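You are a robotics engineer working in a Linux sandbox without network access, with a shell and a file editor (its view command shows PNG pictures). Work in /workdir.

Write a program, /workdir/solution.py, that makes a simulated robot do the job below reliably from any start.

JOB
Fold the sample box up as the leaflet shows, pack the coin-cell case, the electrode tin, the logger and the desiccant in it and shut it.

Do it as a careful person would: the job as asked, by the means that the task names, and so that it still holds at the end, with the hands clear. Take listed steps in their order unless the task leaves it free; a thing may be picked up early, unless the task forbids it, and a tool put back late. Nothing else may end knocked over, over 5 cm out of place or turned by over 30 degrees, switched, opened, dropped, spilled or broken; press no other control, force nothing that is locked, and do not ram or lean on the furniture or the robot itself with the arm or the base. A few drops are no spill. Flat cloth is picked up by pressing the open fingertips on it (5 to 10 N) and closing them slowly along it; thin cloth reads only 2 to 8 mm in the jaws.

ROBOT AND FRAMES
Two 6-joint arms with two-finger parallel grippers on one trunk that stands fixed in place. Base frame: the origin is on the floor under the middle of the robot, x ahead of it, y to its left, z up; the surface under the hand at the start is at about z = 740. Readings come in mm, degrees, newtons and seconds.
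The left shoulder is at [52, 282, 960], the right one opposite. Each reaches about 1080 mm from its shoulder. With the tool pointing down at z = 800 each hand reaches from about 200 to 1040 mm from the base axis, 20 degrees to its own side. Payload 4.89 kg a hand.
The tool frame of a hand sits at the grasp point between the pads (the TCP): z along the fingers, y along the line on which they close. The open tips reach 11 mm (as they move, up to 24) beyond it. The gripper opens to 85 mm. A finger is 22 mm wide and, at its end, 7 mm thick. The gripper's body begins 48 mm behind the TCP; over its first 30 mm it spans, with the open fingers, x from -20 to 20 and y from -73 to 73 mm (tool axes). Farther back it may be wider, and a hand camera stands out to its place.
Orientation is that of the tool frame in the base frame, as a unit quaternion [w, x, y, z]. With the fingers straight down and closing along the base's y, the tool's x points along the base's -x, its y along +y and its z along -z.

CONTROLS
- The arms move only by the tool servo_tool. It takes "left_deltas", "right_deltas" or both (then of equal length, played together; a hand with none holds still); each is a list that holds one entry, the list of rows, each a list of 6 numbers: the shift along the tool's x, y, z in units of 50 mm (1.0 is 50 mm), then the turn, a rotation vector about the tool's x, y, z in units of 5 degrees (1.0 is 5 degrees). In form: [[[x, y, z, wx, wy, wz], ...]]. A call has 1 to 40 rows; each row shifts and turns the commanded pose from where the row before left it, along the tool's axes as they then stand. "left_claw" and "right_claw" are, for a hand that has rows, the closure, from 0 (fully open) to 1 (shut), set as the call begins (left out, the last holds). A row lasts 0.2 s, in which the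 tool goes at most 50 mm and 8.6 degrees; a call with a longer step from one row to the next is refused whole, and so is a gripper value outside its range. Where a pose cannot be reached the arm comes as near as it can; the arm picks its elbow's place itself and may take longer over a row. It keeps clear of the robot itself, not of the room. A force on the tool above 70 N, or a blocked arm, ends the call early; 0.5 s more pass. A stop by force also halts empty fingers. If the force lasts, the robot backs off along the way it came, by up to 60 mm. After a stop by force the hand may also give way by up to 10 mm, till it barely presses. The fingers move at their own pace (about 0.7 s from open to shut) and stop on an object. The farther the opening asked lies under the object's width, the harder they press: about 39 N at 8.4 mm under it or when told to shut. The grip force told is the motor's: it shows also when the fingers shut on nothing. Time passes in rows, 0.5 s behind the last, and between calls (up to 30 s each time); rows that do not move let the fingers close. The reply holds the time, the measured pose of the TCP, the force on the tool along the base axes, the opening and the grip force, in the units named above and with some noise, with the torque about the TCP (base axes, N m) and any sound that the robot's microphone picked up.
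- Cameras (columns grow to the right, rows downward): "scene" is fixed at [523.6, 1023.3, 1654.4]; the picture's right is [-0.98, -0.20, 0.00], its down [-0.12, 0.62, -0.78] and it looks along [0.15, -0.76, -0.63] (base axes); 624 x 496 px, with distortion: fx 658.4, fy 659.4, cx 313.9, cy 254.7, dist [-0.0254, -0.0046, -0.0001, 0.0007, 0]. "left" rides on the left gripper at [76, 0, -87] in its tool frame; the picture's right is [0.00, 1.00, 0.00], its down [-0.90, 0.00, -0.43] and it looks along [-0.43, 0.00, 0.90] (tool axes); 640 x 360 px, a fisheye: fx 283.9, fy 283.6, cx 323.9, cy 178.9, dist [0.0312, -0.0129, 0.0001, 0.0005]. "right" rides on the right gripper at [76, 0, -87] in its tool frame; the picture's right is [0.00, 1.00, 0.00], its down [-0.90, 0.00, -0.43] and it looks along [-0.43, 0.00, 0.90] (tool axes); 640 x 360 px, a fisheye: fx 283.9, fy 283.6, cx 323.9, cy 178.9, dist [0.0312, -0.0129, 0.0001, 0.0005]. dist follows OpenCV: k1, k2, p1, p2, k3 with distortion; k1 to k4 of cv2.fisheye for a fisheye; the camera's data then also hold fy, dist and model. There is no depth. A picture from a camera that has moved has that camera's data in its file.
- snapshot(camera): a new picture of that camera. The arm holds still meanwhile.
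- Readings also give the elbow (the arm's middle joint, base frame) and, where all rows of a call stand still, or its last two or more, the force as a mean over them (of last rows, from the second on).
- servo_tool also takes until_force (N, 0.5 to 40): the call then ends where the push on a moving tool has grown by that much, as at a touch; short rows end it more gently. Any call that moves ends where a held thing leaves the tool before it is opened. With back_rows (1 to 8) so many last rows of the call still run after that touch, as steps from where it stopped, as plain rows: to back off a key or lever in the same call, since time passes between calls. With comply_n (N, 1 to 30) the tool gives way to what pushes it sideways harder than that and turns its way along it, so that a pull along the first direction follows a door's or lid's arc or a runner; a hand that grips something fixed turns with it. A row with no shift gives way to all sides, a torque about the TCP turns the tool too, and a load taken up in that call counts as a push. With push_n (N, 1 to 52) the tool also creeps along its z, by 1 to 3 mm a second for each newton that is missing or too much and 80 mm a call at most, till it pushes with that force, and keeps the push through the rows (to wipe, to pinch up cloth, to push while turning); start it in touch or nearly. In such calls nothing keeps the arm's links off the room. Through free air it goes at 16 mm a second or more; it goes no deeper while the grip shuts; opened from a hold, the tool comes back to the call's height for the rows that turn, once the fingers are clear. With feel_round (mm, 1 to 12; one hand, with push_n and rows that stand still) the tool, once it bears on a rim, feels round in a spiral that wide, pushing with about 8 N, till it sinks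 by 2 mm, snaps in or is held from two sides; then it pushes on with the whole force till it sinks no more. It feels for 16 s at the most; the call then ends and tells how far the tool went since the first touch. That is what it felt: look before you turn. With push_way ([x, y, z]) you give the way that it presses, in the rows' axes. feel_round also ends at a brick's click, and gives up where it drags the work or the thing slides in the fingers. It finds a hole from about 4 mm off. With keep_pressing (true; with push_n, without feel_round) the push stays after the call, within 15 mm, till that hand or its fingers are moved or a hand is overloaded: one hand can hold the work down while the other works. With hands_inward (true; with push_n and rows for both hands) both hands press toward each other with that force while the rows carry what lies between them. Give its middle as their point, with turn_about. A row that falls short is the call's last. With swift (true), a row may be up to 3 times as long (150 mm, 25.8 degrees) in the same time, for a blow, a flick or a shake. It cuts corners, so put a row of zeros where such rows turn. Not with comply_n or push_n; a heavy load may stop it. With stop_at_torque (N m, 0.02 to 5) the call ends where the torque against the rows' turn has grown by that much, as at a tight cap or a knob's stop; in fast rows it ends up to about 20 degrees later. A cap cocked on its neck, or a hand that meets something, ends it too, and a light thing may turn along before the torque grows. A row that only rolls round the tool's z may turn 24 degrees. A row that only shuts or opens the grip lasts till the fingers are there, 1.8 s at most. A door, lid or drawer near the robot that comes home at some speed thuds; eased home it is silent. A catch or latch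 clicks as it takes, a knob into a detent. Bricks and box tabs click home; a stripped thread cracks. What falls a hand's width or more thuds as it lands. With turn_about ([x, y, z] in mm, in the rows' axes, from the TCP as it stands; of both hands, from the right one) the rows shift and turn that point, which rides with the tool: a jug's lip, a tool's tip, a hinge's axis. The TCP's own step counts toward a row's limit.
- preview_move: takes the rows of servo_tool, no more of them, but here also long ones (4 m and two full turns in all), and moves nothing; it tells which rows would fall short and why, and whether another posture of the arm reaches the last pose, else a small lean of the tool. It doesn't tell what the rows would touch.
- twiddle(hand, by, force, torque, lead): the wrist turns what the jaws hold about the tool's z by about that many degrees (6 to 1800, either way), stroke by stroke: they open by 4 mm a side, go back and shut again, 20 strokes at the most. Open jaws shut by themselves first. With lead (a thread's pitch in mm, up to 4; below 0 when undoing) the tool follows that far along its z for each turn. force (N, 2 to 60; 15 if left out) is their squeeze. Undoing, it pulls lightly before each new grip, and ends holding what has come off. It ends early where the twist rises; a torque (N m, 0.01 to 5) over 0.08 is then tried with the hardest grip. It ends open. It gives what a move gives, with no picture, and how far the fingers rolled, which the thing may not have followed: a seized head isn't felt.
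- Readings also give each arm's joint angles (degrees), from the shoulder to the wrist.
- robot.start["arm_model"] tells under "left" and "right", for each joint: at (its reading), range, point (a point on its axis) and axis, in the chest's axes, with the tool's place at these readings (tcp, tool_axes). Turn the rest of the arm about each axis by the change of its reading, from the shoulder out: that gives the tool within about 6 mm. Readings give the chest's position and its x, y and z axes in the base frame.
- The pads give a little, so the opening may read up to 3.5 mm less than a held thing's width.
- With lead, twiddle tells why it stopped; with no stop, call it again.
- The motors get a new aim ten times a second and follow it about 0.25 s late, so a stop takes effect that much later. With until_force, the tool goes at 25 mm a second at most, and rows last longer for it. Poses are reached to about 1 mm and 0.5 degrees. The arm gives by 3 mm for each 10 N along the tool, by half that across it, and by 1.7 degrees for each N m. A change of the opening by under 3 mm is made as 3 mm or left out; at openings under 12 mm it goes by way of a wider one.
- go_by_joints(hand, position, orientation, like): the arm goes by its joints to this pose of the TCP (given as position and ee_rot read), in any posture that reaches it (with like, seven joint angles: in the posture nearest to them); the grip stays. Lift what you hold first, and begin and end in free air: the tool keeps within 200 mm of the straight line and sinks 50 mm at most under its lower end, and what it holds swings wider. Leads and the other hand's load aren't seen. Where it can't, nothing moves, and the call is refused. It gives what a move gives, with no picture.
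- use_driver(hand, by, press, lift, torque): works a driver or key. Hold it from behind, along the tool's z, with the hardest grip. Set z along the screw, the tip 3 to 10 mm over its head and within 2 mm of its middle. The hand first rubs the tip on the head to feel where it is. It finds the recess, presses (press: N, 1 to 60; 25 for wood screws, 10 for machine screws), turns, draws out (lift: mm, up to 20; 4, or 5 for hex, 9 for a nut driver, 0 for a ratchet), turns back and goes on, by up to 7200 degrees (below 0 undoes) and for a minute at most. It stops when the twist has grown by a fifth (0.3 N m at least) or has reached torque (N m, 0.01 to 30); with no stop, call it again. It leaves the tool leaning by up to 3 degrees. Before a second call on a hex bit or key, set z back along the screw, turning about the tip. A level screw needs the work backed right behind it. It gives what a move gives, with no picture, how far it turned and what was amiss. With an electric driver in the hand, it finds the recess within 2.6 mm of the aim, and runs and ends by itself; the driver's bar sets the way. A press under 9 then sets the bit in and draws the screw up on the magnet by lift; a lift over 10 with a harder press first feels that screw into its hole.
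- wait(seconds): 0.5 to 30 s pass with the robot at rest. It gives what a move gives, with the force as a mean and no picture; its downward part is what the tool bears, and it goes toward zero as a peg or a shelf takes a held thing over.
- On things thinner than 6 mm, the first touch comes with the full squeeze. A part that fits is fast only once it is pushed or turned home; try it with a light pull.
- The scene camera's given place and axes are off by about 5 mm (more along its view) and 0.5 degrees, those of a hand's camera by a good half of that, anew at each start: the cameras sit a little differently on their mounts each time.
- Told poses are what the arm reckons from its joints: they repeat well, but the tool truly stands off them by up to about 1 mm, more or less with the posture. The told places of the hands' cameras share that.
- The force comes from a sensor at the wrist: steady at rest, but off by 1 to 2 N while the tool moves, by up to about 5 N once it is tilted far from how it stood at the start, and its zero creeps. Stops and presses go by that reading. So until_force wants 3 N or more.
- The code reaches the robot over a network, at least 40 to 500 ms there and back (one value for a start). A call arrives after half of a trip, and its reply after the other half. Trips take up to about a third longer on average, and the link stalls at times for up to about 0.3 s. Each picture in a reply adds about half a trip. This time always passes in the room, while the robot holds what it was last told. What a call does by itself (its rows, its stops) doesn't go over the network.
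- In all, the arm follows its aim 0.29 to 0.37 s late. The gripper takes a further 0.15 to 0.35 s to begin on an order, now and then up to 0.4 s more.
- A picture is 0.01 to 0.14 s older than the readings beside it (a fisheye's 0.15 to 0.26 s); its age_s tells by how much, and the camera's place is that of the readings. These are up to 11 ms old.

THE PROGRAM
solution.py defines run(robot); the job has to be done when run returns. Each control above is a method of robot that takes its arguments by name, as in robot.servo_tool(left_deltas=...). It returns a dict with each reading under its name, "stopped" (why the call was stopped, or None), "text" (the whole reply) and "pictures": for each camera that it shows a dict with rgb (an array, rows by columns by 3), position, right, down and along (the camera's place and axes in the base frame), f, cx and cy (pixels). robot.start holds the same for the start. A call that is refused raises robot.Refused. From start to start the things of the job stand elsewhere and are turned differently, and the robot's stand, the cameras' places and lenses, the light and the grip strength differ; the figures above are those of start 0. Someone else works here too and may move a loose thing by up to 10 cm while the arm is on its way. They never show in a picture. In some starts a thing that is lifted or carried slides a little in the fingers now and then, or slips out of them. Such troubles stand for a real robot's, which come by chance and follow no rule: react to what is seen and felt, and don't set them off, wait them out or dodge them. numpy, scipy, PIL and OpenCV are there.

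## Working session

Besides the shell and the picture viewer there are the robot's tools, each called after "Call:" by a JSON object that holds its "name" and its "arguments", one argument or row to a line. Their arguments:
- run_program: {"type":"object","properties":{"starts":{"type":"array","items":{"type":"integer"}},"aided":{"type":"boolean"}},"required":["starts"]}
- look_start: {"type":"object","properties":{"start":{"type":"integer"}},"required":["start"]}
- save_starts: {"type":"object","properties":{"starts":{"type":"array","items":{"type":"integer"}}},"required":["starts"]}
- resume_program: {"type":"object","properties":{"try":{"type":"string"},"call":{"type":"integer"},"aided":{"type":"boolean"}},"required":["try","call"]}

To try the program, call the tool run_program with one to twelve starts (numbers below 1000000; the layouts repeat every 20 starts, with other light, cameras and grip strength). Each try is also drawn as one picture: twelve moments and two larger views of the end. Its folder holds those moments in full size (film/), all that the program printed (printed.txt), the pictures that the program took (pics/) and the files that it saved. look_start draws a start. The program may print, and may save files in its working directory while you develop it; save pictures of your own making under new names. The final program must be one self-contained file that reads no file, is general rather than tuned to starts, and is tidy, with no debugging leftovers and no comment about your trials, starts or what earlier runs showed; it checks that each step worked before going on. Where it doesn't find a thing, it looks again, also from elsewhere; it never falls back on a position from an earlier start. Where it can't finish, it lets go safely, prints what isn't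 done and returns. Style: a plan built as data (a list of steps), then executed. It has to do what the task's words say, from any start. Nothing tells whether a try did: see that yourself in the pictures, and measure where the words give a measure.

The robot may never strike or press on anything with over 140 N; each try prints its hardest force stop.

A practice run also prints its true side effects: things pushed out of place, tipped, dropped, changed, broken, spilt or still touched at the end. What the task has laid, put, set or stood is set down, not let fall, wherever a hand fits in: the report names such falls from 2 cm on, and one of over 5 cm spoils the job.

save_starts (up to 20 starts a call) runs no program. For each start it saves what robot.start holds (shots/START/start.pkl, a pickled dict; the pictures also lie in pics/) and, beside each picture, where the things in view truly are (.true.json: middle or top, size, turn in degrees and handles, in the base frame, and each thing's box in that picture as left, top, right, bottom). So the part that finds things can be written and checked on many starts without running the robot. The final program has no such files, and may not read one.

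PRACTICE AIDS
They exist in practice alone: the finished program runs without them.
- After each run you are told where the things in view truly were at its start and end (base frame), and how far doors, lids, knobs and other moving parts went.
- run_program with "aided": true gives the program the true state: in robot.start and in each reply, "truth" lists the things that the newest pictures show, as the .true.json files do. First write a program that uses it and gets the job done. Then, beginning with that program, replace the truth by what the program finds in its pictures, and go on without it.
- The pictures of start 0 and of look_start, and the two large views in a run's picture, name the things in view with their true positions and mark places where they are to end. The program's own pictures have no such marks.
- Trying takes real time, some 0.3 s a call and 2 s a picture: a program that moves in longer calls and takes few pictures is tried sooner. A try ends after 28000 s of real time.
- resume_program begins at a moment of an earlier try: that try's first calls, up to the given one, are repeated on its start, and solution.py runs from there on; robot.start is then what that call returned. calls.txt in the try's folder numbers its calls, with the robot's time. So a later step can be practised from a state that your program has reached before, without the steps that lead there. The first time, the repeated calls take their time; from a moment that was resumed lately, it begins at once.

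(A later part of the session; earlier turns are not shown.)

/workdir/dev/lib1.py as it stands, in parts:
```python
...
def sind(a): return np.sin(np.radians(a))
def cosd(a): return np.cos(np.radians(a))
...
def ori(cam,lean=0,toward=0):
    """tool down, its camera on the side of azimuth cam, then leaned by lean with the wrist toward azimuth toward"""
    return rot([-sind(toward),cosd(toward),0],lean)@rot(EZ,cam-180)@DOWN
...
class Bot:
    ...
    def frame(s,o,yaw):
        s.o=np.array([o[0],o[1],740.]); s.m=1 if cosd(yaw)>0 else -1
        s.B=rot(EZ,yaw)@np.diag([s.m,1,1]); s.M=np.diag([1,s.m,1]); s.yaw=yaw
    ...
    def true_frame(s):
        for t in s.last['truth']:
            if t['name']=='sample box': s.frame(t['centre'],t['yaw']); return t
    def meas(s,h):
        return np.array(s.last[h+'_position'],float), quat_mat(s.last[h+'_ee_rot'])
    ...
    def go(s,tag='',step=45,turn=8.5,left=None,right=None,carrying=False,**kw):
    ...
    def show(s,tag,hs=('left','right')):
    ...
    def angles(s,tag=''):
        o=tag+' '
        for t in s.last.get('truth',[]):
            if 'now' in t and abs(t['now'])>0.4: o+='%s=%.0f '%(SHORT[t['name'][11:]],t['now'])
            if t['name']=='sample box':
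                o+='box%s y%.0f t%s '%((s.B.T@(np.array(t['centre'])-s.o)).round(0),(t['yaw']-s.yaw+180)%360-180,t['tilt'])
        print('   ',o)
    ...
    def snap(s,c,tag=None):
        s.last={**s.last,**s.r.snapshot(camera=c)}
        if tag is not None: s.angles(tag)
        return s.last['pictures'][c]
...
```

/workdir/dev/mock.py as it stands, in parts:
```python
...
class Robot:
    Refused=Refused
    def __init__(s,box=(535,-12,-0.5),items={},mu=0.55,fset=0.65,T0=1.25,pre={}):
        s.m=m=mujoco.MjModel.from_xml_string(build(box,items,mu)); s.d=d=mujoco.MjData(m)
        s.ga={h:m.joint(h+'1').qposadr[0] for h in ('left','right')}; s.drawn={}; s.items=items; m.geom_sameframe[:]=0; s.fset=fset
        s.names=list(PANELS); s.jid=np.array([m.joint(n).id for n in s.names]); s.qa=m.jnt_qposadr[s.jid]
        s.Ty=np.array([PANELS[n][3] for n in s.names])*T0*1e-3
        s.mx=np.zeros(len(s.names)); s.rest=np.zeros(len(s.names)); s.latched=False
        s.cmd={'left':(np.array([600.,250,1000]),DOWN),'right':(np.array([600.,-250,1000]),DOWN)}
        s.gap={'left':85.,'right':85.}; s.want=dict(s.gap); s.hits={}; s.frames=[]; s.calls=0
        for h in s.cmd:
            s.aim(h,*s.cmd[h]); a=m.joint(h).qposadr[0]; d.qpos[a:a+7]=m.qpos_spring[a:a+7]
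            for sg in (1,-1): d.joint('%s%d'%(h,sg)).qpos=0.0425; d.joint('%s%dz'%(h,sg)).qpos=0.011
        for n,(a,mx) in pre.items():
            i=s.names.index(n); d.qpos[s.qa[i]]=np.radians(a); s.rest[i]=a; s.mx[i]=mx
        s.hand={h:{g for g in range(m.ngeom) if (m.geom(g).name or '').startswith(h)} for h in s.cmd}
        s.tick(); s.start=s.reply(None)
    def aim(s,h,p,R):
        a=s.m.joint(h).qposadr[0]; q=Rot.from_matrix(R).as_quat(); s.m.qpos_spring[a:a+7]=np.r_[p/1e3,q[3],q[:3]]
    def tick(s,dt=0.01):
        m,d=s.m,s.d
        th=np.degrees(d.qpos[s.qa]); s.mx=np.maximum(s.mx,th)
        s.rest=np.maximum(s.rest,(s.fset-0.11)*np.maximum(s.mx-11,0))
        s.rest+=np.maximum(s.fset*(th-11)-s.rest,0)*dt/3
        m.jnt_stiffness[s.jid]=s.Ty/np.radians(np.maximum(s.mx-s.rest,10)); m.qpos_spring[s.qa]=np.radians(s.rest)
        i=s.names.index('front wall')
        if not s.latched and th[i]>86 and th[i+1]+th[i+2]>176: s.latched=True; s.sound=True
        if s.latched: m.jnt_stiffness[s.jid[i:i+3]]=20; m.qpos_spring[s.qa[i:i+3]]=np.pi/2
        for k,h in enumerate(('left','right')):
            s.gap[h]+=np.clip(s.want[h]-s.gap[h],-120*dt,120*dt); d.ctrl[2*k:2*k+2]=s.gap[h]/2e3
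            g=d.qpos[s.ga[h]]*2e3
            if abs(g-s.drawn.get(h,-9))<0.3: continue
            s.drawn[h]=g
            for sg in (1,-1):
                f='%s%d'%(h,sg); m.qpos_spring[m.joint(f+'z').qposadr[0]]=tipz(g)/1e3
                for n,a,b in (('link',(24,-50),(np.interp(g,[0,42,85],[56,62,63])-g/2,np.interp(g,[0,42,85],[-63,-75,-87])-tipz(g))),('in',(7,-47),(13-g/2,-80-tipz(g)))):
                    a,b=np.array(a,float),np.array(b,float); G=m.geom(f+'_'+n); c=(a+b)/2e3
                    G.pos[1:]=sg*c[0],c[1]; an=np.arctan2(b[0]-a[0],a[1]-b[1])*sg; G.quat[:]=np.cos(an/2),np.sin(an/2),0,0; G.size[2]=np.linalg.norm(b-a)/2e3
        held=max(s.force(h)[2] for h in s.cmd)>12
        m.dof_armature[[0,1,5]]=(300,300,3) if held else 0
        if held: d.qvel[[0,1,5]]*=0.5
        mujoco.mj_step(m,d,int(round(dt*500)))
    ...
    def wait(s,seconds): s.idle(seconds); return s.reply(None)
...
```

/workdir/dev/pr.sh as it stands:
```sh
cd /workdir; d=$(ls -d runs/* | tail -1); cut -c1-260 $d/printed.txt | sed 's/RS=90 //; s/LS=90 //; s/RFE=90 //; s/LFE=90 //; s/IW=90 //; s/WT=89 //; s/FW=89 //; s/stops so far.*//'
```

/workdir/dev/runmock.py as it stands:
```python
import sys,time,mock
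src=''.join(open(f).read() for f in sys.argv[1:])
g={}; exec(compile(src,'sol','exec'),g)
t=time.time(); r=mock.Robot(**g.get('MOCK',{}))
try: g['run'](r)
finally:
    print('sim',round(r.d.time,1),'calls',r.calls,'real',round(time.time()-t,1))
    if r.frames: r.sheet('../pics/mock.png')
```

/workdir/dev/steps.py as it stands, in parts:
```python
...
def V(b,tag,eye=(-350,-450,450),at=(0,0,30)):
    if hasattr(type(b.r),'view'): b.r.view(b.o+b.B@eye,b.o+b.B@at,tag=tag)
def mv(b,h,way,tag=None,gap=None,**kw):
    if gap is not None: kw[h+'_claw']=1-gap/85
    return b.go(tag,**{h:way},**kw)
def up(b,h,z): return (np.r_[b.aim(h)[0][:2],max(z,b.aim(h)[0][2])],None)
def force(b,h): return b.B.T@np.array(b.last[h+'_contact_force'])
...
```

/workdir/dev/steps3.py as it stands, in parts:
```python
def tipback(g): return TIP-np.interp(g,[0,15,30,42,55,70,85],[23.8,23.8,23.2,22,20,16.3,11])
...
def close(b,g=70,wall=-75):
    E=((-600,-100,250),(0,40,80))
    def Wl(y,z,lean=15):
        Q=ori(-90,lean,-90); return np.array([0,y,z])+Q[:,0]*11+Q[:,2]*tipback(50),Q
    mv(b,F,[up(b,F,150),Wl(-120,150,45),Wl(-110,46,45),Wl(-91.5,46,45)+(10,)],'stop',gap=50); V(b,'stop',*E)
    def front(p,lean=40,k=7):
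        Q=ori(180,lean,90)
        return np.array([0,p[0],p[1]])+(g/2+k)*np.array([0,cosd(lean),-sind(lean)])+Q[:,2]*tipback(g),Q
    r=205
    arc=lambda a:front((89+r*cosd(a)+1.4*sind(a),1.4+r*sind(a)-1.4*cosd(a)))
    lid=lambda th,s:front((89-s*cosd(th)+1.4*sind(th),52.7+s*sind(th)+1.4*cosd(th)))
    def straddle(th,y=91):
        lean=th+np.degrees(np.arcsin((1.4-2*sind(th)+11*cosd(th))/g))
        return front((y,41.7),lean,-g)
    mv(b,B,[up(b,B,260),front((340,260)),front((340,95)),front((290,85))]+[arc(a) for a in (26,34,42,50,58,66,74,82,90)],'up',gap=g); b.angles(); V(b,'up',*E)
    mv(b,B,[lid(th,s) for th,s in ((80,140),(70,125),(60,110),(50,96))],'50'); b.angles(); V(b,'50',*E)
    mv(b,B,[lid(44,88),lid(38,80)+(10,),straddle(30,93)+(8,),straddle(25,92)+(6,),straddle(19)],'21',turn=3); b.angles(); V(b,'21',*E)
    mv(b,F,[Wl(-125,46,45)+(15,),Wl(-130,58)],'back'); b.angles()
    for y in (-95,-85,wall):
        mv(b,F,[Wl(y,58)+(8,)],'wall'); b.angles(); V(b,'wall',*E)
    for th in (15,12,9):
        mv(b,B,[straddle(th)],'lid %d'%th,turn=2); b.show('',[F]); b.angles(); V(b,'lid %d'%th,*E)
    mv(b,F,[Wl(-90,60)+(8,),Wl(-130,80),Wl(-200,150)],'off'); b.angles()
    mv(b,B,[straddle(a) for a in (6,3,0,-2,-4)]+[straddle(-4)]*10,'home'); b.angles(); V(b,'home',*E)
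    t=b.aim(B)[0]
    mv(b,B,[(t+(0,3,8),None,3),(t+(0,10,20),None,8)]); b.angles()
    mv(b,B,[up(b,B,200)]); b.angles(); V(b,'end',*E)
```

Call:
{"name": "resume_program", "arguments": {
  "try": "026_start12",
  "call": 47,
  "aided": true
}}

```text
start 12: the program ran to its end; ended at 340 s after 77 calls; force stops 1, the hardest at 70 N; side effects: sample box flap is still touched; picture: runs/033_start12/film.png
truly, at the start (base frame, mm): sample box middle [535.0, -12.0, 741.0], turned -1.0 degrees; coin-cell case middle [697.0, -307.0, 748.0], turned 79.0 degrees; sample box inside top [535.0, -10.0, 743.0], turned -1.0 degrees; electrode tin middle [610.0, -288.0, 749.0], turned 47.0 degrees; logger middle [853.0, 273.0, 748.0], turned 90.0 degrees; desiccant middle [751.0, 183.0, 748.0], turned 65.0 degrees; sample box right front ear middle [644.0, -128.0, 741.0], turned to -0.0 degrees (shut 90.0, open 0.0); sample box right lid wing middle [637.0, 215.0, 741.0], turned to 0.0 degrees (shut 90.0, open 0.0); sample box inner wall middle [534.0, -184.0, 741.0], turned to -0.0 degrees (shut 90.0, open 0.0); sample box lid middle [537.0, 213.0, 741.0], turned to 0.0 degrees (shut 90.0, open 0.0); sample box right back ear middle [646.0, 102.0, 741.0], turned to 0.0 degrees (shut 90.0, open 0.0); sample box wall top middle [534.0, -155.0, 741.0], turned to -0.0 degrees (shut 90.0, open 0.0); sample box back wall middle [536.0, 103.0, 741.0], turned to -0.0 degrees (shut 90.0, open 0.0); sample box lid flap middle [538.0, 318.0, 741.0], turned to 0.0 degrees (shut 90.0, open 0.0); sample box front wall middle [534.0, -126.0, 741.0], turned to -0.0 degrees (shut 90.0, open 0.0); sample box left lid wing middle [438.0, 217.0, 741.0], turned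 to 0.0 degrees (shut 90.0, open 0.0)
truly, at the end (base frame, mm): sample box middle [570.0, -30.0, 741.0], turned -1.0 degrees; coin-cell case middle [541.0, 2.0, 751.0], turned -1.0 degrees; sample box inside top [570.0, -29.0, 743.0], turned -1.0 degrees; electrode tin middle [612.0, 0.0, 752.0], turned 47.0 degrees; logger middle [538.0, -59.0, 751.0], turned 179.0 degrees; desiccant middle [605.0, -60.0, 751.0], turned -1.0 degrees; sample box lid flap middle [571.0, 9.0, 950.0], turned to 41.7 degrees (shut 90.0, open 0.0); sample box lid middle [571.0, 57.0, 862.0], turned to 55.0 degrees (shut 90.0, open 0.0); sample box left lid wing middle [493.0, 39.0, 858.0], turned to 93.5 degrees (shut 90.0, open 0.0); sample box right lid wing middle [648.0, 36.0, 858.0], turned to 96.1 degrees (shut 90.0, open 0.0); sample box wall top middle [568.0, -116.0, 793.0], turned to 88.7 degrees (shut 90.0, open 0.0); sample box front wall middle [568.0, -120.0, 767.0], turned to 89.4 degrees (shut 90.0, open 0.0); sample box inner wall middle [569.0, -113.0, 768.0], turned to 90.5 degrees (shut 90.0, open 0.0); sample box left front ear middle [514.0, -115.0, 767.0], turned to 89.6 degrees (shut 90.0, open 0.0); sample box back wall middle [572.0, 73.0, 763.0], turned to 55.8 degrees (shut 90.0, open 0.0); sample box left back ear middle [516.0, 56.0, 767.0], turned to 89.6 degrees (shut 90.0, open 0.0)
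truly, parts that move: sample box right front ear turns from 90 (shut) to 0 (open) degrees: -0 at the start, -0 to 89.6 on the way, 89.6 at the end; sample box right lid wing turns from 90 (shut) to 0 (open) degrees: 0 at the start, 0 to 166.1 on the way, 96.1 at the end; sample box inner wall turns from 90 (shut) to 0 (open) degrees: -0 at the start, -0 to 90.5 on the way, 90.5 at the end; sample box lid turns from 90 (shut) to 0 (open) degrees: 0 at the start, -0.6 to 87.9 on the way, 55 at the end; sample box right back ear turns from 90 (shut) to 0 (open) degrees: 0 at the start, 0 to 90.1 on the way, 89.3 at the end; sample box wall top turns from 90 (shut) to 0 (open) degrees: -0 at the start, -0 to 89 on the way, 88.7 at the end; sample box back wall turns from 90 (shut) to 0 (open) degrees: -0 at the start, -0.1 to 90.5 on the way, 55.8 at the end; sample box lid flap turns from 90 (shut) to 0 (open) degrees: 0 at the start, 0 to 106 on the way, 41.7 at the end
he hardest at 70 N
     box[ 1. -1.  1.] y0 t0 WT=89 FL=55 FW=89 BW=90 IW=90 LID=67 LBE=91 LFE=90 RBE=90 LW=94 
wall |r [ -1.1 -95.8  50.9] e[-1.1 -0.9 -1.3] a0.3 F[-0.1 -3.2 -1.5]  stops so far: 1, the hardest at 70 N
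     box[ 1. -1.  1.] y0 t0 WT=89 FL=69 FW=89 IW=90 BW=89 LID=66 LFE=90 LBE=91 RBE=90 LW=94 
wall |r [ -0.5 -87.5  50.9] e[-0.5 -2.6 -1.3] a0.2 F[-1.1 -7.4  0.1]  stops so far: 1, the hardest at 70 N
     box[ 1. -1.  1.] y0 t0 WT=89 FL=77 FW=90 IW=90 LID=68 BW=86 LFE=90 LBE=91 RBE=89 LW=94 
lid 15 |l [ 0.1 57.8 58.2] e[0.1 1.8 8.8] a0.9 F[-1.6  6.3 14.6]  stops so far: 1, the hardest at 70 N
 |r [ -0.4 -87.4  50.9] e[-0.4 -2.6 -1.3] a0.3 F[-0.1 -7.2  0.2]  stops so far: 1, the hardest at 70 N
     box[ 1. -1.  1.] y0 t0 WT=89 FL=76 FW=90 IW=90 LID=69 BW=85 LFE=90 LBE=91 RBE=89 LW=94 
lid 12 |l [ 0.6 57.9 56.4] e[0.6 2.2 8.8] a0.6 F[-1.1  5.1 16.5]  stops so far: 1, the hardest at 70 N
 |r [ -0.5 -87.3  50.9] e[-0.5 -2.5 -1.3] a0.3 F[-0.3 -6.7 -0.5]  stops so far: 1, the hardest at 70 N
     box[ 1. -1.  1.] y0 t0 WT=89 FL=78 FW=90 IW=90 LID=68 BW=86 LFE=90 LBE=91 RBE=89 LW=94 
lid 9 |l [-0.1 56.4 50.6] e[-0.1  0.9  4.7] a0.3 F[0.4 2.9 7.2]  stops so far: 1, the hardest at 70 N
 |r [ -0.4 -86.7  51.3] e[-0.4 -1.8 -0.9] a0.2 F[-0.4 -5.2  0.5]  stops so far: 1, the hardest at 70 N
     box[ 1. -1.  1.] y0 t0 WT=89 FL=82 FW=90 IW=90 BW=89 LID=64 LFE=90 LBE=91 RBE=90 LW=94 
(let go) |l [-0.7 56.  47.9] F[0.3 1.6 1.6] |r [  -1.1 -170.6  102.5] F[-0.6 -0.2 -0.1] stopped in row 5 (left hand): the held thing left the tool; the commanded pose is now the measured one stops so far: 1, the hardest at 70 N
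off |r [  -0.1 -210.1  144.7] F[-0.2 -0.2 -0.7]  stops so far: 1, the hardest at 70 N
     box[  1. -12.   1.] y0 t0 BW=90 LID=76 LBE=91 RBE=90 LW=94 RW=96 LS=90 RS=89 FL=52 WT=89 
home |l [ 0.8 54.1 43.2] e[ 0.8 -1.3  5.1] a0.9 F[-0.7 -1.4 10.3]  stops so far: 1, the hardest at 70 N
     box[  1. -12.   1.] y0 t0 BW=90 LID=88 LBE=91 RBE=90 LW=94 RW=96 LS=90 RS=89 WT=89 IW=90 
     box[  1. -12.   1.] y0 t0 BW=86 LID=78 LBE=90 RBE=89 LW=94 RW=96 LS=90 RS=89 FL=40 WT=89 
     box[  1. -12.   1.] y0 t0 FL=41 LID=55 LW=94 RW=96 WT=89 FW=89 IW=90 LFE=90 BW=56 LBE=90 
    end box[  1. -12.   1.] y0 t0 FL=41 LID=55 LW=94 RW=96 WT=89 FW=89 IW=90 LFE=90 BW=56 LBE=90 
    end box[  1. -12.   1.] y0 t0 FL=42 LID=55 LW=94 RW=96 WT=89 FW=89 IW=90 LFE=90 BW=56 LBE=90 
    end box[  1. -12.   1.] y0 t0 FL=42 LID=55 LW=94 RW=96 WT=89 FW=89 IW=90 LFE=90 BW=56 LBE=90
```

```bash
cd /workdir; dev/pr.sh | cut -c1-200 | sed -n '28,200p' | grep -v "^\[('"; tail -24 runs/033_start12/calls.txt
```

```text
     box[ 1. -1.  2.] y0 t0 RW=96 LW=94 RBE=82 LBE=91 
bite |l [ -2.4 361.4  -0.1] e[-1.4  5.4  2.9] a1.0 F[-3.6 16.6  2.5]  
   edge -2.6
110 |l [ -1.1 311.5  31.4] e[-1.1  1.2  1.3] a0.4 F[-0.9  3.2 -0.8]  
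     box[ 1. -1.  2.] y0 t0 FL=106 RW=96 LW=94 RBE=82 LBE=91 
     box[ 1. -1.  2.] y0 t0 RW=96 LW=94 FL=52 RBE=82 LBE=91 
    flap box[ 1. -1.  2.] y0 t0 RW=96 LW=94 FL=52 RBE=82 LBE=91 
press |r [ -0.2 -15.    2.2] e[-0.2 -0.  16.2] a1.0 F[-5.4  1.3 38.8]  
at flap |l [ -1.2 320.6  21.2] e[-1.2  0.1  2.9] a0.4 F[-1.1  1.4 -0.1]  
     box[ 1. -1.  1.] y0 t0 FL=52 LBE=91 RBE=82 LW=94 
pinch |l [ -1.1 320.7  20.9] e[-1.1  0.2  2.6] a0.4 F[0.2 1.4 0.4]  
     box[ 1. -1.  1.] y0 t0 FL=54 LBE=91 RBE=82 LW=94 
2.7
45 |l [ -2.4 242.1 178.9] e[-2.4 -1.9 -0.2] a0.5 F[ 0.2 -7.4 -7.5]  
     box[ 1. -0.  1.] y0 t0 FL=47 RS=89 LID=8 LBE=91 RBE=85 BW=39 
88 |l [ -1.7  84.2 241.5] e[-1.7  0.   1.7] a0.2 F[  1.4  -1.6 -15.6]  
     box[ 1. -0.  3.] y0 t1 FL=36 RS=89 BW=83 LBE=91 LID=5 RBE=89 
back |l [ -1.3 259.4 163.8] e[-1.3 -3.5  4.9] a1.5 F[  1.2 -13.2  -9.4]  
     box[ 1. -0.  1.] y0 t0 FL=50 RS=89 LID=1 LBE=91 RBE=85 BW=39 
away |l [ -2.2 263.5 262.9] e[-2.2  0.5  2.9] a0.4 F[-0.4 -0.6  0.8]  
     box[1. 1. 1.] y0 t0 RS=89 LBE=91 RBE=84 BW=31 FL=50 LW=94 
    bw box[1. 1. 1.] y0 t0 RS=89 LBE=91 RBE=84 BW=31 FL=50 
    open box box[ 1. -0.  1.] y0 t0 FL=50 LW=94 RS=89 RW=96 LID=-1 RBE=84 
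at |r [ 130.8 -287.6    2.6] e[-2.3 -0.9 -1.4] a0.3 F[-0.1 -0.4 -0.3]  
grip |r [ 130.6 -287.6    2.9] e[-2.4 -0.9 -1.1] a0.4 F[-0.1 -0.7 -0.4]  
50.8 33.5
set |r [-30.3  29.4   5.9] e[-1.3 -0.6 -0.6] a0.2 F[-0.8  0.1 -0.6]  
free |r [-30.1  29.6 129.8] F[-0.2 -0.  -1.1]  
     box[0. 0. 1.] y0 t0 LBE=91 FL=50 BW=31 RBE=84 RS=89 
at |r [  43.9 -270.     2.8] e[-1.8 -0.8 -1.2] a0.2 F[-0.6  1.  -0.7]  
grip |r [  44.  -270.     2.7] e[-1.7 -0.8 -1.3] a0.2 F[-0.3  0.9 -0.5]  
52.9 33.6
set |r [39.8 29.6  5.7] F[-0.3  0.4  0.3]  
free |r [ 39.5  28.6 129. ] e[-1.  -1.4 -1. ] a0.2 F[-0.1 -0.6 -0.7]  
     box[0. 0. 1.] y0 t0 RS=89 RBE=84 FL=50 BW=31 LBE=91 RW=96 
at |l [278.1 297.    7.4] e[-0.8  1.1  3.4] a0.5 F[-0.5 -0.7  0.2]  
grip |l [278.1 297.    7.5] e[-0.8  1.1  3.5] a0.4 F[-0.3 -0.5  0.8]  
34.0 26.9
set |l [-31.1 -29.8  13.7] e[-1.1  0.2  7.2] a0.3 F[-3.8  3.1 12.8]  
free |l [-31.4 -29.6 131.7] e[-1.4  0.4  1.7] a0.5 F[-0.7 -0.5  0.4]  
     box[0. 0. 1.] y0 t0 LBE=91 RS=89 RBE=84 BW=30 LW=94 
at |l [177.6 204.9   7.7] e[-0.9  0.7  3.7] a0.2 F[ 0.6 -0.3  0.6]  
grip |l [177.6 205.    7.7] e[-0.9  0.8  3.7] a0.4 F[-0.6 -0.7  3. ]  
36.0 33.3
set |l [ 37.2 -29.8  10.8] e[-0.8  0.2  4.3] a0.3 F[-1.4  1.2  5.5]  
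free |l [ 36.8 -29.1 132.1] e[-1.2  0.9  2.1] a0.4 F[-0.2 -0.5  0.4]  
     box[0. 0. 1.] y0 t0 RS=89 RBE=84 LBE=91 BW=30 RW=96 
stop |r [ -0.5 -97.8  34.6] e[-0.5 -0.6 -1.5] a0.2 F[-0.7 -0.5  0.2]  
up |l [ -1.  118.1 175.5] e[-1.   0.3  1.8] a0.3 F[-0.3  2.1 -0.3]  
     box[ 0. -1.  1.] y0 t0 LID=8 FL=50 LW=94 RW=96 RS=89 
50 |l [-1.  56.4 96.4] e[-1.   0.7  2. ] a0.3 F[-1.   2.2  1.1]  
     box[ 0. -1.  1.] y0 t0 LID=38 BW=90 LW=94 RW=96 LBE=91 RBE=90 
21 |l [-0.6 57.1 54.2] e[-0.6  0.5  2.5] a0.2 F[-0.5  1.9  0.7]  
     box[ 1. -1.  1.] y0 t0 FW=90 BW=90 LID=68 FL=50 LBE=91 RBE=90 LW=94 
back |r [  -0.5 -140.8   50.2] e[-0.5 -1.  -2. ] a0.4 F[-0.1  0.1 -0.9]  
     box[ 1. -1.  1.] y0 t0 BW=90 LID=67 FL=50 LBE=91 RBE=90 LW=94 
wall |r [  -0.6 -105.8   50.4] e[-0.6 -0.9 -1.8] a0.3 F[ 0.2 -2.1 -0.8]  
     box[ 1. -1.  1.] y0 t0 FL=55 BW=90 LID=67 LBE=91 RBE=90 LW=94 
wall |r [ -1.1 -95.8  50.9] e[-1.1 -0.9 -1.3] a0.3 F[-0.1 -3.2 -1.5]  
     box[ 1. -1.  1.] y0 t0 FL=69 BW=89 LID=66 LBE=91 RBE=90 LW=94 
wall |r [ -0.5 -87.5  50.9] e[-0.5 -2.6 -1.3] a0.2 F[-1.1 -7.4  0.1]  
     box[ 1. -1.  1.] y0 t0 FL=77 FW=90 LID=68 BW=86 LBE=91 RBE=89 LW=94 
lid 15 |l [ 0.1 57.8 58.2] e[0.1 1.8 8.8] a0.9 F[-1.6  6.3 14.6]  
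 |r [ -0.4 -87.4  50.9] e[-0.4 -2.6 -1.3] a0.3 F[-0.1 -7.2  0.2]  
     box[ 1. -1.  1.] y0 t0 FL=76 FW=90 LID=69 BW=85 LBE=91 RBE=89 LW=94 
lid 12 |l [ 0.6 57.9 56.4] e[0.6 2.2 8.8] a0.6 F[-1.1  5.1 16.5]  
 |r [ -0.5 -87.3  50.9] e[-0.5 -2.5 -1.3] a0.3 F[-0.3 -6.7 -0.5]  
     box[ 1. -1.  1.] y0 t0 FL=78 FW=90 LID=68 BW=86 LBE=91 RBE=89 LW=94 
lid 9 |l [-0.1 56.4 50.6] e[-0.1  0.9  4.7] a0.3 F[0.4 2.9 7.2]  
 |r [ -0.4 -86.7  51.3] e[-0.4 -1.8 -0.9] a0.2 F[-0.4 -5.2  0.5]  
     box[ 1. -1.  1.] y0 t0 FL=82 FW=90 BW=89 LID=64 LBE=91 RBE=90 LW=94 
(let go) |l [-0.7 56.  47.9] F[0.3 1.6 1.6] |r [  -1.1 -170.6  102.5] F[-0.6 -0.2 -0.1] stopped in row 5 (left hand): the held thing left the tool; the commanded pose is now the measured one 
off |r [  -0.1 -210.1  144.7] F[-0.2 -0.2 -0.7]  
     box[  1. -12.   1.] y0 t0 BW=90 LID=76 LBE=91 RBE=90 LW=94 RW=96 RS=89 FL=52 
home |l [ 0.8 54.1 43.2] e[ 0.8 -1.3  5.1] a0.9 F[-0.7 -1.4 10.3]  
     box[  1. -12.   1.] y0 t0 BW=90 LID=88 LBE=91 RBE=90 LW=94 RW=96 RS=89 
     box[  1. -12.   1.] y0 t0 BW=86 LID=78 LBE=90 RBE=89 LW=94 RW=96 RS=89 FL=40 
     box[  1. -12.   1.] y0 t0 FL=41 LID=55 LW=94 RW=96 BW=56 LBE=90 
    end box[  1. -12.   1.] y0 t0 FL=41 LID=55 LW=94 RW=96 BW=56 LBE=90 
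    end box[  1. -12.   1.] y0 t0 FL=42 LID=55 LW=94 RW=96 BW=56 LBE=90 
    end box[  1. -12.   1.] y0 t0 FL=42 LID=55 LW=94 RW=96 BW=56 LBE=90 
101 286.2 s servo_tool
102 289.5 s servo_tool
103 289.6 s snapshot
104 292.4 s servo_tool
105 297.2 s servo_tool
106 302.8 s servo_tool
107 304.4 s servo_tool
108 306.9 s servo_tool
109 309.1 s servo_tool
110 310.8 s servo_tool
111 312.0 s servo_tool
112 314.0 s servo_tool
113 315.9 s servo_tool
114 317.2 s servo_tool
115 319.3 s servo_tool
116 321.0 s servo_tool
117 322.1 s servo_tool
118 325.9 s servo_tool
119 327.7 s servo_tool
120 329.2 s servo_tool
121 329.3 s snapshot
122 340.0 s wait
123 340.1 s snapshot
124 340.2 s snapshot
```

View /workdir/runs/033_start12/film.png

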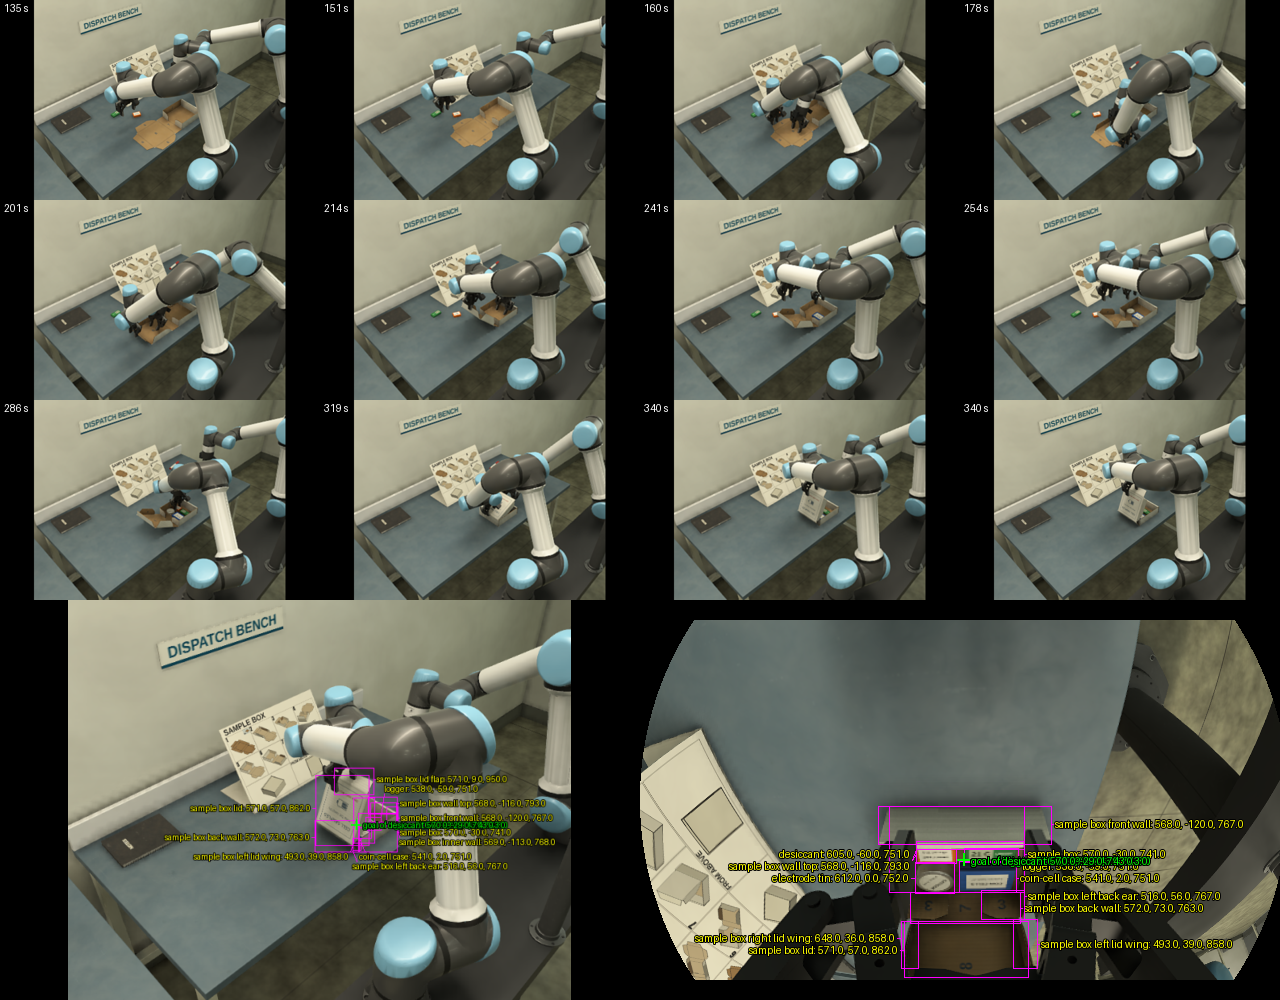

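```bash
cd /workdir/dev; python3 - <<'EOF'
s=open('steps3.py').read()
a=s.index("    mv(b,B,[lid(44,88)")
s=s[:a]+'''    mv(b,B,[lid(44,88),lid(38,80)+(10,),straddle(30,93)+(8,),straddle(24,91.5)+(6,)],'24',turn=3); b.angles(); V(b,'21',*E)
    G=66
    def vee(th,psi,e,y0,lift=0):
        """one finger on the lid, the other e before its front edge"""
        fwd=np.array([0,-cosd(th),sind(th)]); n=np.array([0,sind(th),cosd(th)]); Q=ori(180,psi-th,-90)
        c=np.array([0,y0,52.7])+fwd*(168+e-G/2*cosd(psi))+n*(1.4+lift-G/2*sind(psi))
        return c+Q[:,2]*tipback(G),Q
    mv(b,F,[Wl(-125,46,45)+(15,),((0,-170,130),ori(-135,30,-90)),vee(24,36,60,89,50),vee(24,36,42,89,22)],'over',gap=G); b.angles(); V(b,'over',*E)
    b.cmd[F]=b.meas(F)
    b.go('take',**{F:[vee(24,36,40,89,8)+(8,),vee(22,36,38,88,0)+(5,)],B:[straddle(24,88)+(1,)]}); b.angles(); V(b,'take',*E)
    stop=lambda y:front((y,41.7),48,-g)
    mv(b,B,[stop(87.5)],'stop',turn=4); b.angles()
    b.go('fold',**{F:[vee(21,36,10,86)+(7,)],B:[stop(86)+(.5,)]}); b.angles(); V(b,'fold',*E)
    b.go('fold',**{F:[vee(20,28,-4,85)+(5,)],B:[stop(84.5)+(.5,)]},turn=4); b.angles(); V(b,'fold',*E)
    b.go('fold',**{F:[vee(19,20,-7,84)+(5,)],B:[stop(83.5)+(.5,)]},turn=4); b.angles(); V(b,'fold',*E)
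    for th in (14,9.5):
        mv(b,F,[vee(th,20,-7,84)+(5,)],'lid %d'%th); b.show('',[B]); b.angles(); V(b,'lid %d'%th,*E)
    mv(b,F,[vee(9.5,18,10,84)+(6,),vee(9.5,18,35,84)+(10,)],'off'); b.angles(); V(b,'off',*E)
    mv(b,F,[vee(a,18,35,84) for a in (7,5,3,1,-1,-2,-2.5)]+[vee(-2.5,18,35,84)]*8,'home'); b.angles(); V(b,'home',*E)
    t=b.aim(B)[0]
    mv(b,B,[(t+(0,6,2),None,3),(t+(0,40,30),None,15),(t+(0,100,130),None)]); b.angles()
    mv(b,F,[vee(0,18,35,84,8)+(3,)]); b.angles()
    mv(b,F,[vee(0,18,60,84,130)]); b.angles(); V(b,'end',*E)
'''
s=s.replace("""'stop',gap=50); V(b,'stop',*E)""","""'stop',gap=50); b.cmd[B]=b.meas(B); V(b,'stop',*E)""")
open('steps3.py','w').write(s)
s=open('mock.py').read()
s=s.replace('held=max(s.force(h)[2] for h in s.cmd)>12','held=max(s.force(h)[2] for h in s.cmd)>12\n        if s.heavy: m.body_mass[m.body("box").id]=s.heavy').replace("T0=1.25,pre={}):","T0=1.25,pre={},heavy=0):\n        s.heavy=heavy")
open('mock.py','w').write(s)
EOF
cat > t13.py <<'EOF'
MOCK=dict(heavy=0.5,pre={'right side':(90,158),'left side':(90,158),'right front ear':(89,154),'left front ear':(89,154),'right back ear':(86,154),'left back ear':(86,154),'front wall':(90,90),'wall top':(90,90),'inner wall':(90,90),'right lid wing':(94,164),'left lid wing':(94,164),'lid flap':(51,104),'back wall':(36,78)})
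def run(robot):
    b=Bot(robot); b.frame([535.34,-11.9],-0.487); b.snap('right'); b.true_frame(); b.angles(); b.show('start')
    close(b)
EOF
python3 runmock.py lib1.py steps.py steps2.py steps3.py t13.py | sed 's/RS=.*IW=90//' | cut -c1-220 | tail -44; grep -n "stops so far" ../runs/033_start12/printed.txt | head -2 | cut -c1-400
```

```text
     box[0. 0. 1.] y0 t0  BW=28 LID=-1 FL=51 RW=94 LW=94 
start |l [ 63.1 262.4 236.2] F[0. 0. 0.] |r [  66.8 -237.5  236.2] F[0. 0. 0.]  
stop |r [ -0.  -97.1  36.1] F[0. 0. 0.]  
up |l [ -0.  118.1 173.7] F[-0.1  1.   0. ]  
     box[-3.  3.  1.] y6 t0  BW=85 LID=8 FL=51 RW=94 LW=94 
50 |l [-0.3 56.1 94.9] F[-1.1  1.1  1.4]  
     box[-4.  2.  1.] y6 t0  BW=90 LID=40 FL=51 RW=94 LW=94 
24 |l [-0.4 58.3 55.3] F[-1.7  0.8  3. ]  
     box[-6.  0.  1.] y5 t0  BW=90 LID=65 FL=51 RW=94 LW=94 
over |r [ -0.  -75.5 124.5] F[0. 0. 0.]  
     box[-8. -2.  1.] y4 t0  BW=90 LID=64 FL=51 RW=94 LW=94 
take |l [-0.2 55.1 54.5] F[-0.5  1.6  0.5] |r [ -0.2 -83.2  97.3] F[-0.5  0.6  1. ]  
     box[-9. -3.  1.] y4 t0  BW=91 LID=67 FL=51 RW=94 LW=94 
stop |l [-0.1 58.9 62.8] F[-0.2  1.4  0.4]  
     box[-9. -4.  1.] y4 t0  BW=90 LID=67 FL=51 RW=94 LW=94 
fold |l [-0.3 61.6 62.3] e[-0.3  4.6 -0.4] a0.0 F[-0.8 12.9 -0.6] |r [ -1.6 -64.8  87.6] e[-1.6 -4.8  3.8] a0.0 F[ -4.2 -13.2  10.3]  
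     box[-9. -6.  1.] y4 t0  BW=82 LID=76 FL=57 RW=94 LW=94 
fold |l [-0.7 65.8 60.5] e[-0.7 10.3 -2.2] a0.0 F[-2.6 28.3 -5.8] |r [ -2.  -57.2  88.7] e[ -2.  -11.6   9.6] a0.0 F[ -6.7 -30.9  25.8]  l:pad>back wall:29 r:pad>lid:47 r:pad>lid flap:43
     box[-9. -5. 19.] y3 t12  BW=84 LID=85 FL=51 RW=92 LW=92 
fold |l [-0.4 66.5 58.5] e[-0.4 11.9 -4.2] a0.0 F[ -1.3  32.7 -11.3] |r [ -2.7 -56.   91.9] e[ -2.7 -14.   12.7] a0.1 F[ -8.1 -37.8  33.9]  l:pad>back wall:35 r:pad>lid:55 r:pad>lid flap:61
     box[-9. -5. 31.] y3 t19  BW=85 LID=90 FL=41 RW=92 LW=92 
lid 14 |r [ -3.7 -59.9  80.8] e[ -3.7 -16.1  12.7] a0.1 F[-11.2 -43.3  35.2]  l:pad>back wall:36 r:pad>lid:56 r:pad>lid flap:59
 |l [-0.2 65.6 59.9] e[-0.2 11.1 -2.8] a0.0 F[-1.3 30.5 -7.1]  l:pad>back wall:36 r:pad>lid:56 r:pad>lid flap:59
     box[-9. -5. 24.] y2 t15  BW=85 LID=90 FL=43 RW=91 LW=91 
lid 9 |r [ -4.1 -68.2  78.6] e[-4.  -6.5  6. ] a0.0 F[-10.6 -17.1  15.9] stopped: FORCE l:pad>back wall:33 r:pad>lid:58 r:pad>lid flap:60
 |l [-0.2 60.9 62.5] e[-1.9  6.4  0.1] a0.0 F[-5.1 16.8  0.4] stopped: FORCE l:pad>back wall:33 r:pad>lid:58 r:pad>lid flap:60
     box[-9. -5.  1.] y1 t0  BW=83 LID=79 FL=46 RW=94 LW=94 
off |r [ -4.7 -87.5  67.3] e[-4.7 -1.8  1.4] a0.0 F[ 1.9 -3.6  3.2]  r:pad>lid:45 r:pad>lid flap:52
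     box[-9. -7.  1.] y1 t0  BW=87 LID=83 FL=22 RW=94 LW=94 
home |r [ -4.8 -86.5  37.5] e[-4.8 -1.7  7.2] a0.0 F[-2.5 -3.4 17.4]  
     box[-9. -8.  1.] y1 t0  BW=86 LID=93 FL=1 RW=94 LW=94 
     box[-9. -8.  1.] y1 t0  BW=86 LID=93 FL=1 RW=94 LW=94 
     box[-10.  -8.   1.] y1 t0  BW=86 LID=90 FL=39 RW=94 LW=94 
     box[-11.  -8.   1.] y1 t0  BW=54 LID=56 FL=51 RW=94 LW=94 
sim 41.1 calls 19 real 7.3
19:bite |l [-135.9  254.9   -0.4] e[-1.3  0.3  2.2] a0.0 F[-3.3  0.7  5.7] stopped in row 14 (left hand): the force on the tool passed its limit at 70 N (the readings are from after the stop); the commanded pose is now the measured one stops so far: 1, the hardest at 70 N
20:more |l [-131.5  253.8   -0.2] e[-9.  -0.1  2.8] a1.0 F[-24.    0.5  10. ]  stops so far: 1, the hardest at 70 N
```

```bash
cd /workdir/dev; python3 - <<'EOF'
s=open('steps3.py').read()
s=s.replace("G=66","G=60").replace("vee(24,36,60,89,50),vee(24,36,42,89,22)","vee(24,23,50,89,50),vee(24,23,32,89,22)").replace("[vee(24,36,40,89,8)+(8,),vee(22,36,38,88,0)+(5,)]","[vee(24,23,32,89,8)+(8,),vee(22,23,30,88,0)+(5,)]")
s=s.replace("vee(21,36,10,86)","vee(21,23,10,86)").replace("vee(20,28,-4,85)","vee(20,23,0,85)").replace("vee(19,20,-7,84)","vee(19,23,-7,84)").replace("vee(th,20,-7,84)","vee(th,23,-7,84)").replace(",18,",",23,").replace(",35,84",",30,84")
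open('steps3.py','w').write(s)
s=open('mock.py').read()
s=s.replace("m.dof_armature[[0,1,5]]=(300,300,3) if held else 0","m.dof_armature[[0,1,5]]=(300,300,3) if held else 0\n        if s.heavy: m.dof_damping[[0,1,5]]=(200,60,3)")
open('mock.py','w').write(s)
EOF
python3 runmock.py lib1.py steps.py steps2.py steps3.py t13.py | sed 's/RS=.*IW=90//' | cut -c1-220 | tail -44
```

```text
     box[0. 0. 1.] y0 t0  BW=28 LID=-1 FL=51 RW=94 LW=94 
start |l [ 62.9 262.5 236.2] F[0. 0. 0.] |r [  66.9 -237.5  236.2] F[0. 0. 0.]  
stop |r [  0.  -97.1  36.1] F[0. 0. 0.]  
up |l [ -0.  118.1 173.6] F[-0.1  1.  -0.1]  l:kn>lid flap:1
     box[-3.  2.  1.] y3 t0  BW=85 LID=8 FL=51 RW=94 LW=94 
50 |l [-0.3 56.2 94.9] F[-1.   1.1  1.4]  
     box[-3.  2.  1.] y3 t0  BW=90 LID=40 FL=51 RW=94 LW=94 
24 |l [-0.4 58.3 55.3] F[-1.7  0.9  3. ]  
     box[-5. -1.  1.] y3 t0  BW=90 LID=64 FL=51 RW=94 LW=94 
over |r [ -0.  -63.8 128.5] F[0. 0. 0.]  
     box[-8. -2.  1.] y3 t0  BW=90 LID=63 FL=51 RW=94 LW=94 
take |l [ 0.  54.5 54.3] F[0. 0. 0.] |r [ -0.2 -73.6 102.4] F[0.7 0.6 1.2]  
     box[-8. -3.  1.] y3 t0  BW=90 LID=67 FL=51 RW=94 LW=94 
stop |l [ 0.  58.5 62.7] F[0. 0. 0.]  
     box[-9. -4.  1.] y2 t0  BW=90 LID=67 FL=51 RW=94 LW=94 
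fold |l [-0.3 58.  62.8] F[-0.7  2.7  0.6] |r [ -0.3 -58.7  92.5] F[-1.1 -2.   1.5]  
     box[-10.  -4.   1.] y2 t0  BW=90 LID=69 FL=68 RW=94 LW=94 
fold |l [-0.2 57.8 62.7] e[-0.2  2.3  0. ] a0.0 F[-1.1  6.1  0.3] |r [ -0.7 -52.1  86.9] e[-0.7 -1.9  0.9] a0.0 F[-2.8 -4.9  2.4]  
     box[-11.  -6.   1.] y2 t0  BW=87 LID=73 FL=85 RW=94 LW=94 
fold |l [-0.  57.6 62.5] e[-0.   3.1 -0.2] a0.0 F[-0.2  8.6 -0.2] |r [ -0.9 -47.7  82.5] e[-0.9 -2.5  1.2] a0.0 F[-2.4 -6.9  3.3]  
     box[-11.  -8.   1.] y1 t0  BW=84 LID=77 FL=96 RW=94 LW=94 
lid 14 |r [ -0.8 -49.7  70.8] e[-0.8 -2.6  0.8] a0.0 F[ 1. -7.  2.]  
 |l [-0.1 57.2 62.5] e[-0.1  2.7 -0.2] a0.0 F[ 1.7  7.3 -2. ]  
     box[-11.  -9.   1.] y1 t0  BW=84 LID=82 FL=98 RW=94 LW=94 
lid 9 |r [ -0.7 -50.8  60.2] e[-0.7 -2.7  0.5] a0.0 F[-3.6 -7.3  1.4]  
 |l [-0.1 57.  62.6] e[-0.1  2.5 -0.1] a0.0 F[-1.2  6.5  0.1]  
     box[-11.  -8.   1.] y1 t0  BW=85 LID=86 FL=98 RW=94 LW=94 
off |r [ -0.1 -84.5  66. ] F[0.1 0.  0.2]  
     box[-11. -11.   1.] y1 t0  BW=85 LID=86 FL=89 RW=94 LW=94 
home |r [ -0.1 -83.6  30.8] F[-0.6  0.1  1.1]  
     box[-12. -11.   1.] y1 t0  BW=86 LID=96 FL=81 RW=94 LW=94 
     box[-13. -11.   1.] y1 t0  BW=86 LID=96 FL=81 RW=94 LW=94 
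     box[-13. -11.   1.] y1 t0  BW=86 LID=96 FL=81 RW=94 LW=94 
     box[-13. -11.   1.] y1 t0  BW=86 LID=96 FL=81 RW=94 LW=94 
sim 41.0 calls 19 real 8.0
```

```bash
cd /workdir/dev; sed -i 's/stop=lambda y:front((y,41.7),48,-g)/stop=lambda y:front((y,47),46,-g)/' steps3.py; cat > t15.py <<'EOF'
def run(robot):
    b=Bot(robot); b.frame([570,-18],-1); b.snap('left'); b.true_frame(); b.angles(); b.show('start')
    mv(b,B,[up(b,B,260),((0,200,260),ori(180))])
    close(b); b.snap('left','end'); b.last=robot.wait(seconds=20); b.snap('left','end'); b.snap('right','end')
EOF
cat lib1.py steps.py steps2.py steps3.py t15.py > ../solution.py
```

```text
(no output)
```

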